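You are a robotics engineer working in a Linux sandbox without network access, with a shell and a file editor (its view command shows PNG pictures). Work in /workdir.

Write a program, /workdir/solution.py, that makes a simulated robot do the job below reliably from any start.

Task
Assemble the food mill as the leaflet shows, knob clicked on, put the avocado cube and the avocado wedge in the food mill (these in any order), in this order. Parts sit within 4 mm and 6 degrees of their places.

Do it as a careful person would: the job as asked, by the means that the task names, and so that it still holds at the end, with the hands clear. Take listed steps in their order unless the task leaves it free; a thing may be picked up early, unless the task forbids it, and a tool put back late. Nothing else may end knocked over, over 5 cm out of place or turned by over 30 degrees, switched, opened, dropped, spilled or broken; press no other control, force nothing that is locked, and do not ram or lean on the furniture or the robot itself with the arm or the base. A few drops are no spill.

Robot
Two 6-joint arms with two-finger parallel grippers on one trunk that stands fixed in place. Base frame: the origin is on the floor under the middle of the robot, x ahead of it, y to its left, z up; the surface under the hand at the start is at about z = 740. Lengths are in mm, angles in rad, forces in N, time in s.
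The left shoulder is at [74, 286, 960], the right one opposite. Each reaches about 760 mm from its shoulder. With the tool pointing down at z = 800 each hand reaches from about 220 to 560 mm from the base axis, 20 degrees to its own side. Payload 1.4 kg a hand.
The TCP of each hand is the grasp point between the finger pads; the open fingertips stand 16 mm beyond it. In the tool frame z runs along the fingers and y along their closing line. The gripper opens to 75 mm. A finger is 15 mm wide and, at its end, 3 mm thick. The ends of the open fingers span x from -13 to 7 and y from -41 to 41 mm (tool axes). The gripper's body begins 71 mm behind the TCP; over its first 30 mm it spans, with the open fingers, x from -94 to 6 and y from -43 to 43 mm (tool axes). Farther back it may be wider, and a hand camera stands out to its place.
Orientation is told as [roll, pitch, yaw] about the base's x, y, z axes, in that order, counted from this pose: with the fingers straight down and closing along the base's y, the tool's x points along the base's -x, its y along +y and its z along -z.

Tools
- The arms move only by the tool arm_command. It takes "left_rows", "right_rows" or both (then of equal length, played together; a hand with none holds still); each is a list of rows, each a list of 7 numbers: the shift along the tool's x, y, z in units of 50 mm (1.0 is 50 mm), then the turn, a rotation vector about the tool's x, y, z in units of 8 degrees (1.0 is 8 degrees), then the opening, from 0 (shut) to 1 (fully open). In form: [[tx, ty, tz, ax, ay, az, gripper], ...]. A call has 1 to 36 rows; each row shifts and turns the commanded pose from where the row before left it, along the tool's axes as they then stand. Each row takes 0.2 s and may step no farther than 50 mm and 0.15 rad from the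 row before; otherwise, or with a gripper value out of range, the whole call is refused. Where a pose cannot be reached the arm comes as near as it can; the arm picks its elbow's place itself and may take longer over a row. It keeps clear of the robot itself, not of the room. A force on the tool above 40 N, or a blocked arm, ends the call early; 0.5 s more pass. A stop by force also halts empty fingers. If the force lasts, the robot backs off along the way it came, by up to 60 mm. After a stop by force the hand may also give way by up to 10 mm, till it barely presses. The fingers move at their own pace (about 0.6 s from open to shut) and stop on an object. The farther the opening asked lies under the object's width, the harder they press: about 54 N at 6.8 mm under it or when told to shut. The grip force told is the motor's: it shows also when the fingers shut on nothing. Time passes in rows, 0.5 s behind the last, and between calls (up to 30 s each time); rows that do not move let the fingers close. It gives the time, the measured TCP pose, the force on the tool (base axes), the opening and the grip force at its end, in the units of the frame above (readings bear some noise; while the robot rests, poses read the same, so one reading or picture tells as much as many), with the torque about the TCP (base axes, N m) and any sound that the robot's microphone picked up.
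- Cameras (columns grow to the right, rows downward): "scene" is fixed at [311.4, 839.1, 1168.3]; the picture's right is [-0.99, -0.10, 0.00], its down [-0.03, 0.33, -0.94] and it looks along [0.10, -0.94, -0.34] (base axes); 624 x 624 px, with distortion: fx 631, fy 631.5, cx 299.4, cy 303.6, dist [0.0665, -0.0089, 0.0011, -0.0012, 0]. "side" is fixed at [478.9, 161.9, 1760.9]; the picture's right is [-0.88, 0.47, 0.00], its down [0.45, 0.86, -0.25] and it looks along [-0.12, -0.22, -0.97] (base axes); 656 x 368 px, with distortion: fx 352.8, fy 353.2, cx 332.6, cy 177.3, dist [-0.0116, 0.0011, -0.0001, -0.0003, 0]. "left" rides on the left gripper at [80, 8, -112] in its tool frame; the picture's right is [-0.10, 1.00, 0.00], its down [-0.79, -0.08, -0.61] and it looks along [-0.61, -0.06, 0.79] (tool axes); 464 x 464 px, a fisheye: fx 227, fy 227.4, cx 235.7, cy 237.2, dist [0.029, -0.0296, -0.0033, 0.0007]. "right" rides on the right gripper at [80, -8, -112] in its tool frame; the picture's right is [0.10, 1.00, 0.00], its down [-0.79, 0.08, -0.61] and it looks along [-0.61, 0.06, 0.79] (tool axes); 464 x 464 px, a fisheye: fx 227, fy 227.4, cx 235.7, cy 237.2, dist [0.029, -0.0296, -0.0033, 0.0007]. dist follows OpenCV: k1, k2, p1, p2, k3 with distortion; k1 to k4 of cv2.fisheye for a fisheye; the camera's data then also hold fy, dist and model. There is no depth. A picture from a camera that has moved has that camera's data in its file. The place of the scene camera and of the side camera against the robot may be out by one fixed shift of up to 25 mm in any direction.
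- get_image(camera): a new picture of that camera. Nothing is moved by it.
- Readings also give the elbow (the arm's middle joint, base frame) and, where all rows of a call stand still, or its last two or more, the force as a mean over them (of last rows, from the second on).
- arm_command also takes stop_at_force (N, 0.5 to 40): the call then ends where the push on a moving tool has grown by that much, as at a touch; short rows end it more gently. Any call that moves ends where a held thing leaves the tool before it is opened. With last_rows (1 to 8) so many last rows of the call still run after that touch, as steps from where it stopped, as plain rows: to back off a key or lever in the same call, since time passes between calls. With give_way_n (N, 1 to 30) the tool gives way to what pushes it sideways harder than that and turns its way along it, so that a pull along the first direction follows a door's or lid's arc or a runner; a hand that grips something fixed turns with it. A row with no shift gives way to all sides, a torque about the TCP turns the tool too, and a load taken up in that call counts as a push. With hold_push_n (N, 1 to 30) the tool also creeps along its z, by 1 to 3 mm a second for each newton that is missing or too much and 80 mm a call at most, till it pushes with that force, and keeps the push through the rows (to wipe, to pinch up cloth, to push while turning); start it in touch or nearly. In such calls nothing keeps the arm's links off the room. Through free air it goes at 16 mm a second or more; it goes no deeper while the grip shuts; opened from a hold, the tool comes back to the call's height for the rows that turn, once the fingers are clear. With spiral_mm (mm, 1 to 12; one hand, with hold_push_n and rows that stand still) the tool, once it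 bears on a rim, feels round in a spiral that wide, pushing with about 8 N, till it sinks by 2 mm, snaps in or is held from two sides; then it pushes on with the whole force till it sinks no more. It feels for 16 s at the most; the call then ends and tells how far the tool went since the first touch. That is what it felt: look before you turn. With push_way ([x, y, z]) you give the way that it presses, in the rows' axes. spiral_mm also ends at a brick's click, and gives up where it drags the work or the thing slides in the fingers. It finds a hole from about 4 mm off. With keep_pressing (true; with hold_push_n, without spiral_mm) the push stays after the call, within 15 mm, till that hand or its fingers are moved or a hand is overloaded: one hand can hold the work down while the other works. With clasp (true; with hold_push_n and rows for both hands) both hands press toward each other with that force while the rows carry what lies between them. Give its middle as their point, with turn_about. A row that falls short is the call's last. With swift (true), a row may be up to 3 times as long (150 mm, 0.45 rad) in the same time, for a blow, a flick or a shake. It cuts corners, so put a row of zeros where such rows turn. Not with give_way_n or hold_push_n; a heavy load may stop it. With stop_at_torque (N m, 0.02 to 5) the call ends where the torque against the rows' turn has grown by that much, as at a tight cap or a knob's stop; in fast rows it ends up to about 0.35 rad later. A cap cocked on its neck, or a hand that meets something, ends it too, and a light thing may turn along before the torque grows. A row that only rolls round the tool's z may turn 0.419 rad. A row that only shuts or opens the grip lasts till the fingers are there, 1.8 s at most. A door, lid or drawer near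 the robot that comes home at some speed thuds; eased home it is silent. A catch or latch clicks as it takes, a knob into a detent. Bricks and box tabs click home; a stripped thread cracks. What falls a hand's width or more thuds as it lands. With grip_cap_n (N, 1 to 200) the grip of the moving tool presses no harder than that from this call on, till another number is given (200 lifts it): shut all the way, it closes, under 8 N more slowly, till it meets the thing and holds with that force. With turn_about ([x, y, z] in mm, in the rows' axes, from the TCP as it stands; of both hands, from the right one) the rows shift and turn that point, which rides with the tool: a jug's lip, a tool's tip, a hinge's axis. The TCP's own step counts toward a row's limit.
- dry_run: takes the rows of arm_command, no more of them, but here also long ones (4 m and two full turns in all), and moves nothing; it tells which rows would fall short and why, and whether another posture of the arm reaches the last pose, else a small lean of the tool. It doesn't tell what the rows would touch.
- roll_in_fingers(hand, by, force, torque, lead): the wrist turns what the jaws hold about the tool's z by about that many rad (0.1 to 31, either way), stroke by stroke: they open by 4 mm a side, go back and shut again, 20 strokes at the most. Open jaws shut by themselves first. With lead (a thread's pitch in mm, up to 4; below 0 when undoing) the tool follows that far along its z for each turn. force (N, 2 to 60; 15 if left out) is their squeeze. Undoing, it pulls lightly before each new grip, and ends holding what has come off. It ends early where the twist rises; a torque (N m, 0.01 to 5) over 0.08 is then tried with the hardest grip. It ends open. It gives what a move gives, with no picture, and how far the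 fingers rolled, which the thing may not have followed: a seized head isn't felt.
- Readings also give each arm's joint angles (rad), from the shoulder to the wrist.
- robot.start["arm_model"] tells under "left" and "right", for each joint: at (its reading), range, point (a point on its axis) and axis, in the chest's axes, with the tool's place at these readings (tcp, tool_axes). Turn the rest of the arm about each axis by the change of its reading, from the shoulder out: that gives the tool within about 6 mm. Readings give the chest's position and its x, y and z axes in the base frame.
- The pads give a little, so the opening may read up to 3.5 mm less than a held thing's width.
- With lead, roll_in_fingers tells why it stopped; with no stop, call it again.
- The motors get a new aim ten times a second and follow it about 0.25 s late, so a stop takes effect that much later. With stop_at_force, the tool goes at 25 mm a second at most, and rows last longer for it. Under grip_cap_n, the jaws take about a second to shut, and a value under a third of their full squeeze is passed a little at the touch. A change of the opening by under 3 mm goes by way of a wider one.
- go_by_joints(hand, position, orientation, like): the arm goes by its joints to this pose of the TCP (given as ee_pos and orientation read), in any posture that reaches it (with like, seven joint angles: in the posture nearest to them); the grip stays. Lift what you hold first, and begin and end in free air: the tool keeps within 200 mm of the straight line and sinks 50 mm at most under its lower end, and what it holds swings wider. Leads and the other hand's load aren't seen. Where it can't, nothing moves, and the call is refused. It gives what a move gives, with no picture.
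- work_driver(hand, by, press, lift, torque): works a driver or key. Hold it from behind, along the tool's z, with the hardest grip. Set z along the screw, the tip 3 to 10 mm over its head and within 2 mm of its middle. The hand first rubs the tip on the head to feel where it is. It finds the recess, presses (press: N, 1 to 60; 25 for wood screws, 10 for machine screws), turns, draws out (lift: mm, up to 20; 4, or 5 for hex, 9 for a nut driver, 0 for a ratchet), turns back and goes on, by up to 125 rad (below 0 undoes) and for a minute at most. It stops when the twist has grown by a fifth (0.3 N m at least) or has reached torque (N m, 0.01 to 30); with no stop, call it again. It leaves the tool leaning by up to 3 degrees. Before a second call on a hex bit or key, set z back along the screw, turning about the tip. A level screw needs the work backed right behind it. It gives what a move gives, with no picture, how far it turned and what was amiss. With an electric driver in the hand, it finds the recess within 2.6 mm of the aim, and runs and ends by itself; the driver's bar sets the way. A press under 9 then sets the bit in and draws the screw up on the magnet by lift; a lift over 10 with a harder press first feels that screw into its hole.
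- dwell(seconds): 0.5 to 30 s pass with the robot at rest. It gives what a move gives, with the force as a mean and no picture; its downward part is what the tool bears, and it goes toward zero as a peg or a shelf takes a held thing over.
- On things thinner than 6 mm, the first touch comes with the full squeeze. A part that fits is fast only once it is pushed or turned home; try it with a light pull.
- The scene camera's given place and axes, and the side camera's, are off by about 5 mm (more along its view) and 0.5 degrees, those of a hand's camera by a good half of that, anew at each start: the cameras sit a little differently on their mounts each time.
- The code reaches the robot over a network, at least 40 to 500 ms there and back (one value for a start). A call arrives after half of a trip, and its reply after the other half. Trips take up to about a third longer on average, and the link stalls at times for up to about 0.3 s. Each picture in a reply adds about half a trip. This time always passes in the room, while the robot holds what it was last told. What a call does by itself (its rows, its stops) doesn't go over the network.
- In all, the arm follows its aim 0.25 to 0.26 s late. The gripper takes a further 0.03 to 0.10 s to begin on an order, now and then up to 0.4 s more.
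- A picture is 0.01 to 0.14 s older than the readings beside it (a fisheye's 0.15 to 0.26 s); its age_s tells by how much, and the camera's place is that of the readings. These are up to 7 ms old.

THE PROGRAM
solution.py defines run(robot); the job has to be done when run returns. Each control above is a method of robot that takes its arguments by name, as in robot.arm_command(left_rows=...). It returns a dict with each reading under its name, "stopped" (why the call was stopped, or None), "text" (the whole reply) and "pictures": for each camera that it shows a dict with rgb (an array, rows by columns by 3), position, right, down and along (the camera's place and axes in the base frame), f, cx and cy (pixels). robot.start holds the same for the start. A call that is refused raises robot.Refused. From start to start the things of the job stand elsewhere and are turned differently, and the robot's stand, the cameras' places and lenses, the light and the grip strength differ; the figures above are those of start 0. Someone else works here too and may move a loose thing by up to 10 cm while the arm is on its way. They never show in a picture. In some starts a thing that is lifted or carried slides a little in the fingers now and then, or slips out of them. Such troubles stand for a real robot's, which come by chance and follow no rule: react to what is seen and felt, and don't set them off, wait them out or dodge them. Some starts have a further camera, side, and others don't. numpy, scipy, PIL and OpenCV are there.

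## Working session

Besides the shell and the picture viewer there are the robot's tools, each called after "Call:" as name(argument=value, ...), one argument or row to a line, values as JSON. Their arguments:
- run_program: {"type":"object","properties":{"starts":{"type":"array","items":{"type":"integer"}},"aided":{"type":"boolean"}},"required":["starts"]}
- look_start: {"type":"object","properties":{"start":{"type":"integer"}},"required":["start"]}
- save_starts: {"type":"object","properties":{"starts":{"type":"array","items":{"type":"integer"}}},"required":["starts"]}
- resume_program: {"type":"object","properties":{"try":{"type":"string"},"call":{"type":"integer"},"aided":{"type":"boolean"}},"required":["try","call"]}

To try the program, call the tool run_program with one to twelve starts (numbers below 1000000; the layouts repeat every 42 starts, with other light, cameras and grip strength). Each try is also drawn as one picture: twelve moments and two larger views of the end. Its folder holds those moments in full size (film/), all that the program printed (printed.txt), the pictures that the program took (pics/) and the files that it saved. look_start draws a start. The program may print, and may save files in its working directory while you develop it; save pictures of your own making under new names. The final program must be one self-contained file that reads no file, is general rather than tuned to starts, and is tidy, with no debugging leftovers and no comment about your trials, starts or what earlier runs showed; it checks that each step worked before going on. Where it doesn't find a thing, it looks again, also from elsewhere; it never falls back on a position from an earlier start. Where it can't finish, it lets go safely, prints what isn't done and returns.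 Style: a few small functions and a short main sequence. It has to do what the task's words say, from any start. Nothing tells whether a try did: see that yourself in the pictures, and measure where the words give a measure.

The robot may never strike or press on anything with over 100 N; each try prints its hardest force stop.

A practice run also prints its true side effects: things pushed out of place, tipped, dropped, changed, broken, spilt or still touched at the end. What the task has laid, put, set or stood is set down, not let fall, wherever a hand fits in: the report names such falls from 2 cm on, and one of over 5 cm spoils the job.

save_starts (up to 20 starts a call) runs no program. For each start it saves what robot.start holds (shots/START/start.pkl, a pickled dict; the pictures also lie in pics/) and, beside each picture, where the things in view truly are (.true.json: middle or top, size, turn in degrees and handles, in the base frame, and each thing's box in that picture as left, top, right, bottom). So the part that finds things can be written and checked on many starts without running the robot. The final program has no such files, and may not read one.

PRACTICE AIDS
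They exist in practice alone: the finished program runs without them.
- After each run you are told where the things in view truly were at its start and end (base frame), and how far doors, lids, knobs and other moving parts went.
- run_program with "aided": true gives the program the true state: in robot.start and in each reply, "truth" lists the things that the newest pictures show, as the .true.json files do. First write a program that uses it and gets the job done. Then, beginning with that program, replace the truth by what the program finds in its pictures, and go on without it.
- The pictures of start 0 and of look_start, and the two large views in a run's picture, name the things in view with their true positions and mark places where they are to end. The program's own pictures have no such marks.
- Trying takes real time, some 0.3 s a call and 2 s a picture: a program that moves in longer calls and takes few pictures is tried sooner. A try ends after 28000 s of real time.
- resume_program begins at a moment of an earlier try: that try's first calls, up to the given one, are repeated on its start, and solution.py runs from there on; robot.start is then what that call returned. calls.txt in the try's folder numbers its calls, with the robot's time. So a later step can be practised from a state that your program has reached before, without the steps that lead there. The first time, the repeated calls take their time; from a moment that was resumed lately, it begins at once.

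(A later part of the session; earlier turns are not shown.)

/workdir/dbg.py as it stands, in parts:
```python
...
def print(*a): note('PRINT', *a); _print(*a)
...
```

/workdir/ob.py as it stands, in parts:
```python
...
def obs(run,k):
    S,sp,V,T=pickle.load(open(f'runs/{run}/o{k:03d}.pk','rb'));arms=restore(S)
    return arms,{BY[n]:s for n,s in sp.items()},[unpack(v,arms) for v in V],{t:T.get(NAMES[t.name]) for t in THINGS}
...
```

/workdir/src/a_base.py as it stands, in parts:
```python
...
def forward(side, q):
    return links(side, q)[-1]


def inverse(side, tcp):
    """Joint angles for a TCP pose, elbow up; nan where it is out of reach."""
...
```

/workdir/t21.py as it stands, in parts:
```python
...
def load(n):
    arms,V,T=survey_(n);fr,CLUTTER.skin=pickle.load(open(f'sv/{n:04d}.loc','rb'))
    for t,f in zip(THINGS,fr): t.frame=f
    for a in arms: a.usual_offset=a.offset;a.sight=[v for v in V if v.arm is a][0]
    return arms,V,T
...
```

View /workdir/v/a.png

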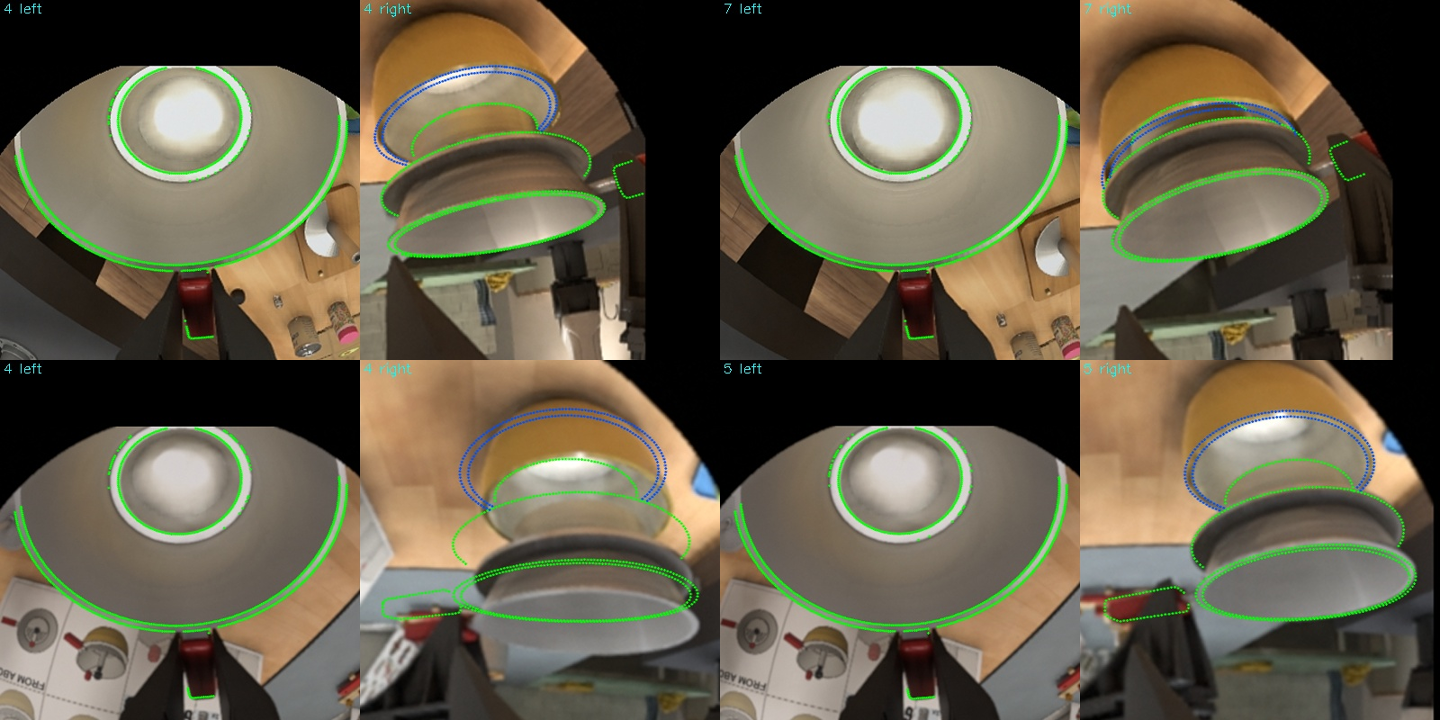

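```bash
cd /workdir; export OMP_NUM_THREADS=1 OPENBLAS_NUM_THREADS=1; cat rr.py; cat > q17.py <<'E'
from ob import *
def recs(run):
    f=open(f'runs/{run}/rec.pk','rb');out={}
    while True:
        try: n,name,k,r=pickle.load(f)
        except EOFError: return out
        out[n]=(name,k,r)
if __name__=='__main__':
  R=recs('020_start6')
  for n in (58,59,60,61,62,89,90,91):
    name,k,r=R[n];print(n,name,[ (a,len(b)) if 'rows' in a else (a,b) for a,b in k.items()],r.get('t'),r.get('right_joint angles'),r.get('right_ee_pos'),r.get('right_orientation'), r['text'][:100] if name!='arm_command' else '')
  for k in (4,5):
    arms,sp,V,T=obs('020_start6',k);print(V[1].q,np.degrees(V[1].error),np.degrees(arms[1].usual_offset),arms[1].aim[:3,3],forward(1,V[1].q)[:3,3],inverse(1,arms[1].aim))
E
python3 q17.py; ls runs/020_start6/pics | sed -n 35,50p
```

```text
import pickle,sys
def calls(run):
    f=open(f'/workdir/runs/{run}/rec.pk','rb');out={}
    try:
        while 1: n,name,k,r=pickle.load(f);out[n]=(name,k,r)
    except EOFError: return out
def extra(r): return [l for l in r['text'].split('\n') if not l.split(':')[0].replace('right_','').replace('left_','') in('t','ee_pos','orientation','wrist_force','torque','width','finger_force','joint angles','elbow','chest position','chest axes','mean force','truth') and 'joints allow' not in l]
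if __name__=='__main__':
    for n,(name,k,r) in calls(sys.argv[1]).items():
        if name!='get_image' and extra(r): print(n,name,list(k),str(extra(r))[:500])
58 dry_run [('right_rows', 21)] None None None None every row is in reach
59 arm_command [('right_rows', 21)] 175.0 [0.482, 0.503, 0.0, 1.517, 0.379, 0.974, -0.483] [482.0, 7.3, 949.1] [0.084, -0.915, 1.164] 
60 get_image [('camera', 'left')] None None None None taken
61 get_image [('camera', 'right')] None None None None taken
62 dwell [('seconds', 1)] 180.5 [0.482, 0.503, 0.0, 1.517, 0.379, 0.974, -0.483] [482.1, 7.4, 949.2] [0.082, -0.915, 1.164] t: 180.5
left_ee_pos: [453.3, 162.1, 892.5]
left_orientation: [-0.002, -0.161, 0.567]
left_wrist_for
89 arm_command [('right_rows', 21)] 269.1 [0.419, 0.695, 0.0, 1.134, 0.661, 0.871, -0.534] [517.8, 2.5, 963.5] [0.216, -0.897, 1.093] 
90 get_image [('camera', 'left')] None None None None taken
91 get_image [('camera', 'right')] None None None None taken
[ 0.48  0.5   1.52  0.38  0.97 -0.49] [ 1.17  1.75 -2.56  0.22  0.8   1.04] [ 0.86  0.57 -0.66  0.5   2.61 -3.05] [482.73   7.49 948.26] [481.46   6.25 948.51] [ 0.48  0.51  1.52  0.37  0.97 -0.49]
[ 0.42  0.69  1.14  0.66  0.87 -0.54] [ 0.08  1.73 -2.71  1.87  2.16 -3.84] [ 0.86  0.57 -0.66  0.5   2.61 -3.05] [518.29   4.86 960.02] [517.32   1.5  963.13] [ 0.42  0.7   1.14  0.65  0.86 -0.54]
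050_right.json
050_right.png
052_right.json
052_right.png
055_right.json
055_right.png
061_left.json
061_left.png
064_left.json
064_left.png
068_left.json
068_left.png
078_left.json
078_left.png
079_right.json
079_right.png
```

```bash
cd /workdir; ls; wc -l src/*.py; cat src/a_base.py src/b_edges.py src/c_hand.py
```

```text
G.pkl
__pycache__
ba.py
build.py
cam.py
conv.py
dbg.py
dev.py
geo.py
lg.sh
lib.py
ob.py
offl.py
p1.py
p2.py
p3.py
p4.py
p5.py
p6.py
p7.py
pics
q1.py
q10.py
q11.py
q12.py
q13.py
q14.py
q15.py
q16.py
q17.py
q2.py
q3.py
q4.py
q5.py
q6.py
q7.py
q8.py
q9.py
q9b.py
r1.py
rec.py
rr.py
runs
sh.py
sheet.py
shots
solution.py
src
src_old1
src_old2
src_old3
start0
sv
t1.py
t10.py
t11.py
t12.py
t2.py
t20.out
t20.py
t21.py
t3.py
t4.py
t5.py
t6.py
t7.py
t8.py
t9.py
tab.py
v
x1.py
x2.py
x3.py
  209 src/a_base.py
  139 src/b_edges.py
   54 src/c_hand.py
  135 src/d_map.py
   68 src/e_things.py
  143 src/f_search.py
   54 src/g_room.py
  146 src/h_arm.py
  176 src/i_plan.py
  142 src/j_look.py
  217 src/k_steps.py
 1483 total
import contextlib

import cv2
import numpy as np
from scipy import ndimage
from scipy.optimize import least_squares
from scipy.spatial import cKDTree
from scipy.spatial.transform import Rotation

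TABLE = 740.0
UP = np.array([0.0, 0.0, 1.0])


class Trouble(Exception):
    """A step that did not work out."""


# ---------------------------------------------------------------- poses (4 x 4 matrices, mm)

def pose(at=(0, 0, 0), turn=np.eye(3)):
    at = np.asarray(at, float)
    out = np.zeros(np.broadcast_shapes(at.shape[:-1], turn.shape[:-2]) + (4, 4))
    out[..., :3, :3], out[..., :3, 3], out[..., 3, 3] = turn, at, 1
    return out


def spin(axis, angle):
    """Turn about the axis 'x', 'y' or 'z'."""
    i, j = {'x': (1, 2), 'y': (2, 0), 'z': (0, 1)}[axis]
    out = np.tile(np.eye(4), np.shape(angle) + (1, 1))
    out[..., i, i] = out[..., j, j] = np.cos(angle)
    out[..., j, i], out[..., i, j] = np.sin(angle), -np.sin(angle)
    return out


def nudge(six):
    """Pose from a shift in mm and a rotation vector in degrees."""
    six = np.asarray(six, float)
    turn = Rotation.from_rotvec(six[..., 3:].reshape(-1, 3), degrees=True).as_matrix()
    return pose(six[..., :3], turn.reshape(six.shape[:-1] + (3, 3)))


def six(frame):
    """Shift in mm and rotation vector in degrees of a pose."""
    turn = Rotation.from_matrix(frame[..., :3, :3].reshape(-1, 3, 3)).as_rotvec(degrees=True)
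    return np.concatenate([frame[..., :3, 3], turn.reshape(frame.shape[:-2] + (3,))], -1)


def about(point, frame):
    """The same move, made about another point."""
    return pose(point) @ frame @ pose(-np.asarray(point))


def lifted(frame, height):
    return pose(np.multiply.outer(height, UP)) @ frame


def apply(frame, points):
    return points @ np.swapaxes(frame[..., :3, :3], -1, -2) + frame[..., None, :3, 3]


def unit(vector):
    return vector / (norm(vector, axis=-1, keepdims=True) + 1e-12)


def wrap(angle):
    return (angle + np.pi) % (2 * np.pi) - np.pi


def azimuth(vector):
    return np.arctan2(vector[..., 1], vector[..., 0])


def pointing(at, heading, pitch=0.0):
    """Tool pose: fingers down, then tipped by pitch toward heading; the camera trails behind."""
    return pose(at) @ spin('z', heading) @ spin('y', np.pi - np.asarray(pitch))


def grid(*axes):
    return np.stack(np.meshgrid(*axes, indexing='ij'), -1).reshape(-1, len(axes))


def rising(value, low, high):
    return np.clip((value - low) / (high - low), 0, 1)


inv, norm = np.linalg.inv, np.linalg.norm

# ---------------------------------------------------------------- arm kinematics

UPPER_ARM, FOREARM, FOREARM_BEND, WRIST = 264.0, 252.24, 0.2402, 74.0
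HAND = np.array([44.0, 0.0, 166.3])


def links(side, q):
    """Frames at shoulder, elbow, forearm's end, wrist and TCP. side is 1 (right) or -1 (left)."""
    q = np.moveaxis(q, -1, 0)
    shoulder = pose([60, -300 * side, 960]) @ spin('z', side * q[0]) @ pose([20, 0, 0])
    elbow = shoulder @ spin('y', q[1]) @ pose(UPPER_ARM * UP)
    end = elbow @ spin('y', q[2] - FOREARM_BEND) @ pose(FOREARM * UP)
    wrist = end @ spin('y', q[3] + FOREARM_BEND) @ pose(WRIST * UP)
    tcp = wrist @ spin('x', side * (q[4] - np.pi / 2)) @ spin('z', side * q[5]) @ pose(HAND)
    return shoulder, elbow, end, wrist, tcp


def forward(side, q):
    return links(side, q)[-1]


def inverse(side, tcp):
    """Joint angles for a TCP pose, elbow up; nan where it is out of reach."""
    wrist = tcp[..., :3, 3] - tcp[..., :3, :3] @ HAND - [60, -300 * side, 960]
    swing = azimuth(wrist)
    local = spin('z', -swing) @ tcp
    slope = np.arctan2(local[..., 0, 2], local[..., 2, 2]) % (2 * np.pi)
    lean = -np.arcsin(np.clip(local[..., 1, 2], -1, 1))
    roll = np.arctan2(local[..., 1, 0], local[..., 1, 1])
    out = np.hypot(wrist[..., 0], wrist[..., 1]) - 20 - WRIST * np.sin(slope)
    up = wrist[..., 2] - WRIST * np.cos(slope)
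    cosine = (out ** 2 + up ** 2 - UPPER_ARM ** 2 - FOREARM ** 2) / (2 * UPPER_ARM * FOREARM)
    bend = np.arccos(np.where(np.abs(cosine) < 1, cosine, np.nan))
    lift = np.arctan2(out, up) - np.arctan2(FOREARM * np.sin(bend), UPPER_ARM + FOREARM * cosine)
    elbow = bend + FOREARM_BEND
    return np.stack([side * swing, lift, elbow, slope - lift - elbow, side * lean + np.pi / 2, side * roll], -1)


# ---------------------------------------------------------------- pictures

def picture_frame(picture):
    axes = np.array([picture['right'], picture['down'], picture['along']]).T
    return pose(picture['position'], Rotation.from_matrix(axes).as_matrix())


class View:
    """A hand camera's picture with the joint readings q, their error, and the camera's pose, sure within play (mm)."""

    def __init__(self, picture, arm, play=0.0):
        self.arm, self.width, self.rgb, self.play = arm, arm.width, picture['rgb'], play
        self.q = inverse(arm.side, picture_frame(picture) @ inv(arm.stated))
        self.correct(arm.offset)
        self.focal = np.array([picture['f'], picture['fy']])
        self.centre = np.array([picture['cx'], picture['cy']])
        self.lens = np.r_[np.asarray(picture['dist'])[::-1], 1.0]
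        self.clear = np.ones(self.rgb.shape[:2], np.uint8)

    def camera(self, error):
        return forward(self.arm.side, self.q + error) @ self.arm.mount

    def correct(self, error):
        self.error, self.frame = error, self.camera(error)
        self.eye, self.tool = self.frame[:3, 3], self.frame @ inv(self.arm.mount)

    def project(self, points):
        local = (points - self.eye) @ self.frame[:3, :3]
        side = np.hypot(local[..., 0], local[..., 1]) + 1e-9
        angle = np.minimum(np.arctan2(side, local[..., 2]), 1.3)
        return local[..., :2] * (angle * np.polyval(self.lens, angle ** 2) / side)[..., None] * self.focal + self.centre

    def lab(self, pixels):
        rgb = sample(self.rgb, pixels).astype(np.float32) / 255
        return cv2.cvtColor(rgb.reshape(1, -1, 3), cv2.COLOR_RGB2Lab).reshape(rgb.shape)

    def rays(self, pixels):
        """Directions of these pixels in the camera's axes."""
        flat = (pixels - self.centre) / self.focal
        angle = radius = norm(flat, axis=-1, keepdims=True)
        for _ in range(8):
            angle = np.minimum(radius / np.polyval(self.lens, angle ** 2), 1.3)
        return np.concatenate([unit(flat) * np.sin(angle), np.cos(angle)], -1)


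def sample(image, pixels, blend=cv2.INTER_LINEAR):
    """Values of a picture at any array of pixel places; 0 outside."""
    flat = pixels.reshape(-1, 2).astype(np.float32)
    table = np.pad(flat, ((0, 512 - len(flat) % 512), (0, 0))).reshape(-1, 512, 2)
    values = cv2.remap(image, table, None, blend)
    return values.reshape(table.size // 2, -1)[:len(flat)].reshape(pixels.shape[:-1] + image.shape[2:])


def tones(view):
    """Redness, yellowness and lightness of each pixel, as logarithms."""
    red, green, blue = np.log(cv2.GaussianBlur(view.rgb.astype(np.float32), (0, 0), 0.6) + 6).transpose(2, 0, 1)
    return np.dstack([red - green, green - blue, (red + green + blue) / 3])


def wood_tone(views):
    """The counter's tones in one camera's pictures; all colours are judged against them."""
    seen = np.vstack([tones(view)[::4, ::4].reshape(-1, 3) for view in views])
    return np.median(seen[(np.abs(seen - [0.27, 0.4, 5.2]) < [0.13, 0.2, 0.5]).all(1)], 0)


WOOD, RED, GREEN, YELLOW, BLUE, GREY, BLACK, EDGE = range(8)


def colours(view):
    """How surely each pixel has each colour, or lies on an edge."""
    tone = (tones(view) - view.arm.wood).astype(np.float32)
    red, yellow, light = tone.transpose(2, 0, 1)
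    red = np.where(view.rgb[..., 0] > 251, np.maximum(red, 0), red)
    black = rising(light, -0.55, -0.85) * rising(red, 0.25, 0.1)
    grey = rising(red + yellow, -0.1, -0.3) * rising(red + yellow, -1.0, -0.8)
    slope = norm(np.dstack([cv2.Sobel(tone, -1, 1, 0), cv2.Sobel(tone, -1, 0, 1)]), axis=2)
    return np.dstack([
        rising(np.abs(red), 0.2, 0.12) * rising(yellow, -0.2, -0.1) * rising(yellow, 0.32, 0.2) * rising(light, -0.7, -0.5),
        rising(red, 0.3, 0.5) * rising(yellow, 0.05, -0.1) * rising(yellow, -0.6, -0.5),
        rising(red, -0.2, -0.32) * rising(yellow, -0.05, 0.1),
        rising(yellow, 0.15, 0.3) * rising(np.abs(red + 0.05), 0.25, 0.18) * rising(light, -0.8, -0.6),
        rising(red + yellow, -0.85, -1.05),
        grey * (1 - black), np.maximum(black, grey), rising(slope, 0.08, 0.5)])
# ---------------------------------------------------------------- shapes, and fitting them to pictures

LIGHTER, LESS_RED, LESS_GREEN, ANY_EDGE = np.array([[1.0, 0, 0], [0, -1, 0], [0, 0.6, -0.8], [0, 0, 0]])


def along(line, step):
    """Evenly spaced points on a line given by its corners."""
    line = np.asarray(line, float)
    run = np.r_[0, np.cumsum(norm(np.diff(line, axis=0), axis=1))]
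    marks = np.union1d(np.linspace(0, run[-1], int(run[-1] / step) + 2), run if len(line) < 12 else [])
    return np.stack([np.interp(marks, run, column) for column in line.T], -1)


def ring(radius, z, count=64):
    angle = np.linspace(0, 2 * np.pi, count + 1)
    return np.stack([radius * np.cos(angle), radius * np.sin(angle), z + 0 * angle], -1)


def lathe(*profile, step=2.0):
    """Points on a turned body, from (radius, z) pairs."""
    return np.vstack([ring(r, z, max(int(6.3 * r / step), int(48 / step))) for r, z in along(profile, step)])


def rounded(length, width, corner, z):
    """Outline of a rectangle with round corners."""
    circle = ring(corner, z, 32)[:-1]
    line = circle + np.repeat([[1, 1, 0], [-1, 1, 0], [-1, -1, 0], [1, -1, 0]], 8, 0) * (np.array([length, width, 0]) / 2 - corner)
    return np.vstack([line, line[:1]])


def block(low, high, corner=0.0, step=2.0):
    """Points on a box with round edges."""
    points = grid(*[np.linspace(a, b, int((b - a) / step) + 2) for a, b in zip(low, high)])
    points = points[(np.isclose(points, low) | np.isclose(points, high)).any(1)]
    core = np.clip(points, np.add(low, corner), np.subtract(high, corner))
    return core + corner * unit(points - core)


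class Shape:
    """Pieces (surface points, colour, edge) and lines (corners, edge). A convex piece has an edge:
    the colour step (Lab) across its outline."""

    def __init__(self, pieces, lines=()):
        self.pieces, self.lines = pieces, list(lines)
        self.skin = np.vstack([points for points, _, _ in pieces])
        self.middle = (self.skin.min(0) + self.skin.max(0)) / 2
        self.size = norm(self.skin - self.middle, axis=1).max()

    def outline(self, view, frame, spacing=1.5):
        """Points on the edges that a view could show, their directions, and their colour steps."""
        lines, eye = list(self.lines), apply(inv(frame), view.eye[None])[0]
        for points, _, edge in self.pieces:
            if edge is not None:
                local = (points - eye) @ np.linalg.svd((points[::7].mean(0) - eye)[None])[2].T
                corners = cv2.convexHull((1000 * local[:, 1:] / local[:, :1]).astype(np.float32), returnPoints=False)[:, 0]
                line = points[np.r_[corners, corners[0]]]
                pixels = view.project(apply(frame, line)).astype(np.float32)
                lines.append((line if cv2.contourArea(pixels, True) > 0 else line[::-1], edge))
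        found = []
        for line, edge in lines:
            run = np.r_[0, np.cumsum(norm(np.diff(view.project(apply(frame, line)), axis=0), axis=1))]
            marks = np.arange(spacing / 2, run[-1], spacing)
            before, after = (np.stack([np.interp(marks + d, run, column) for column in line.T], -1) for d in (-0.3, 0.3))
            found.append(np.hstack([(before + after) / 2, unit(after - before), np.tile(edge, (len(marks), 1))]))
        return np.vstack(found)


def depth_picture(view, points):
    """For each pixel, how far it is to the nearest of these surface points."""
    depth = np.full(view.clear.shape, 1e4, np.float32)
    pixels = np.round(view.project(points)).astype(int)
    inside = ((pixels >= 0) & (pixels < depth.shape[::-1])).all(1)
    np.minimum.at(depth, (pixels[inside, 1], pixels[inside, 0]), norm(points[inside] - view.eye, axis=1).astype(np.float32))
    return cv2.dilate(cv2.erode(depth, np.ones((5, 5))), np.ones((7, 7)))


def visible(view, points, depth):
    pixels = view.project(points)
    return (sample(view.clear, pixels) > 0) & (sample(depth, pixels, cv2.INTER_NEAREST) > norm(points - view.eye, axis=-1) - 5)


def edge_profiles(view, frame, outline, offsets):
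    """Pixels and normals of an outline, and the edge strength at these offsets along the normals."""
    points, directions, edges = np.hsplit(outline, 3)
    pixels = view.project(apply(frame, points))
    way = unit(view.project(apply(frame, points + 0.1 * directions)) - pixels)
    normals = np.stack([way[..., 1], -way[..., 0]], -1)
    places = pixels[..., None, :] + offsets[:, None] * normals[..., None, :]
    change = view.lab(places + 0.8 * normals[..., None, :]) - view.lab(places - 0.8 * normals[..., None, :])
    signed = np.maximum(np.sum(change * edges[:, None], -1), 0)
    return pixels, normals, np.where(edges.any(1)[:, None], signed, norm(change * [0.7, 1, 1], axis=-1))


def nearest_edges(view, frame, outline, reach):
    """The edge in the picture that goes with each point of an outline, its normal, and a weight."""
    offsets = np.arange(-reach - 0.5, reach + 0.75, 0.5)
    pixels, normals, strength = edge_profiles(view, frame, outline, offsets)
    strength = ndimage.gaussian_filter(strength, (0.7, 0.7))
    left, middle, right = strength[:, :-2], strength[:, 1:-1], strength[:, 2:]
    merit = middle / (middle + 8) * np.exp(-0.5 * (offsets[1:-1] / reach) ** 2) * ((middle >= left) & (middle >= right))
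    best = np.arange(len(pixels)), merit.argmax(1)
    bend = np.maximum(2 * middle[best] - left[best] - right[best], 1e-3)
    offset = offsets[1:-1][best[1]] + np.clip(0.25 * (right[best] - left[best]) / bend, -0.25, 0.25)
    weight = (merit[best] > 0) * middle[best] ** 2 / (middle[best] ** 2 + 9)
    return pixels + offset[:, None] * normals, normals, weight


def fit(shapes, views, place, spread, reaches=(4, 3, 2, 1.5), others=None):
    """Move shapes onto the edges in the views. place(x, i, j) is the pose of shape i in view j for the
    numbers x, which start at 0 and are trusted within spread; others are points that may hide edges in each view.
    Gives x, and for each shape and view how many outline points lie on edges and how many there are."""
    spread = np.asarray(spread, float) + 1e-4
    x, steps = np.zeros(len(spread)), np.vstack([np.zeros(len(spread)), 0.01 * np.eye(len(spread))])
    for reach in reaches:
        found = []
        for j, view in enumerate(views):
            frames = [place(x + steps, i, j) for i in range(len(shapes))]
            depth = depth_picture(view, np.vstack((others or [])[j:j + 1] + [apply(f[0], s.skin) for s, f in zip(shapes, frames)]))
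            for i, (shape, frame) in enumerate(zip(shapes, frames)):
                outline = shape.outline(view, frame[0])
                outline = outline[visible(view, apply(frame[0], outline[:, :3]), depth)]
                if len(outline):
                    edges, normals, weight = nearest_edges(view, frame[0], outline, reach)
                    misses = np.sum((view.project(apply(frame, outline[:, :3])) - edges) * normals, -1)
                    found.append(np.vstack([0 * weight + i * len(views) + j, weight, misses[0], 100 * (misses[1:] - misses[0])]))
        found = np.hstack(found + [np.zeros((3 + len(x), 0))])
        (slot, weight, miss), slope, change = found[:3], found[3:], np.zeros(len(x))
        for width in (reach, reach / 2, reach / 3, reach / 4):
            trust = weight / (1 + ((miss + change @ slope) / width) ** 2) ** 2
            change = -np.linalg.solve(slope * trust @ slope.T + np.diag(spread ** -2.0), slope @ (trust * miss) + x / spread ** 2)
        x = x + change
    counts = [np.bincount(slot.astype(int), w, len(shapes) * len(views)) for w in (weight * (np.abs(miss + change @ slope) < 0.8), None)]
    return x, *np.reshape(counts, (2, len(shapes), len(views)))


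def edge_score(view, frames, outline, reach=1.0):
    """How well an outline lies on edges at each of these poses."""
    strength = edge_profiles(view, frames, outline, np.array([-reach, 0, reach]))[2].max(-1)
    return np.mean(strength / (strength + 8), -1)
# ---------------------------------------------------------------- the hand's shape, in the tool frame

FINGER = np.array([  # z, x of the back, thickness; the front is at x = 7
    [15, -6, 2.5], [8, -12.5, 3.5], [0, -20, 5], [-10, -28, 6.6], [-16, -33, 8.6], [-26, -43, 12.9],
    [-34, -53, 16.2], [-42, -66, 19.5], [-50, -85, 22], [-54, -94, 23], [-70, -94, 24]])
FINGER_EDGE = np.array([  # the open finger's outline as the hand's own camera sees it
    [7, 57.0, -42], [7, 53.7, -34], [7, 49.95, -25], [7, 46.1, -16], [7, 44.15, -10], [7, 42.45, 0], [7, 41.0, 8],
    [7, 39.8, 14.4], [7, 37.5, 14.4], [-4.3, 37.5, 14.4], [-6.4, 37.5, 12], [-13.8, 37.5, 4], [-19.7, 37.5, -4],
    [-25.9, 37.5, -14], [-33.7, 37.5, -26]])
OPEN_FINGERS = Shape([(FINGER_EDGE, BLACK, None)], [(FINGER_EDGE[::-1], LIGHTER), (FINGER_EDGE * [1, -1, 1], LIGHTER)])


def hand_solids(width):
    """Convex pieces: slices of both fingers, then the slide, the body and the wrist."""
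    cuts = [grid([back, 7], [width / 2, width / 2 + thick], [z]) for z, back, thick in FINGER]
    slices = [np.vstack(pair) * [1, side, 1] for pair in zip(cuts, cuts[1:]) for side in (1, -1)]
    return slices + [grid([-92, 7], [-width / 2 - 24, width / 2 + 24], [-72, -62]), grid([-94, 6], [-45, 45], [-100, -70]),
                     np.vstack([ring(31, -95, 16), ring(31, -200, 16)]) - [HAND[0], 0, 0]]


def finger_skins(width, step):
    z = np.arange(15, -66, -step)
    back, thick = (np.interp(-z, -FINGER[:, 0], FINGER[:, k]) for k in (1, 2))
    finger = np.vstack([grid(np.linspace(b, 7, int(2 + (7 - b) / step / 2)), [width / 2, width / 2 + t], [h]) for h, b, t in zip(z, back, thick)])
    return np.vstack([finger, finger * [1, -1, 1]])


def hand_skin(width):
    """Points on the fingers, and with some room to spare on the body, the wrist and the camera."""
    side = max(47, width / 2 + 26)
    return np.vstack([finger_skins(width, 4), block([-96, -side, -100], [9, side, -62], 4, 11),
                      lathe((36, -112), (36, -200), step=15) - [HAND[0], 0, 0], along([[0, 0, -112], [60, 0, -112]], 8),
                      block([60, -27, -132], [100, 27, -92], 20, 9)])


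def mask_hands(view, *hands):
    """Mark the black corners of a view, and these hands (pose, opening), as not usable."""
    hidden = np.ones(view.clear.shape, np.uint8)
    cv2.circle(hidden, tuple(view.centre.astype(int)), 240, 0, -1)
    for tool, width in hands:
        for solid in hand_solids(width):
            hull = cv2.convexHull(view.project(apply(tool, solid)).astype(np.float32))
            cv2.fillConvexPoly(hidden, np.round(hull).astype(np.int32), 1)
    view.clear = 1 - cv2.dilate(hidden, np.ones((4, 4)), borderValue=1, borderType=cv2.BORDER_CONSTANT)


def find_mount(views):
    """The camera's true pose on the hand, from where the open fingers show in these views."""
    stated, first = views[0].arm.stated, views[0]
    tries = stated @ nudge(grid(*[np.arange(-7.5, 8, 1.5)] * 2, np.arange(-12, 13, 1.5), [0], [0], [0]))
    outline = OPEN_FINGERS.outline(first, first.tool, 6)
    rough = tries[edge_score(first, first.frame @ inv(tries), outline).argmax()]
    x = fit([OPEN_FINGERS], views, lambda x, i, j: views[j].frame @ inv(rough @ nudge(x)), [3, 3, 3, 0.1, 0.1, 0.1])[0]
    return rough @ nudge(x)
```

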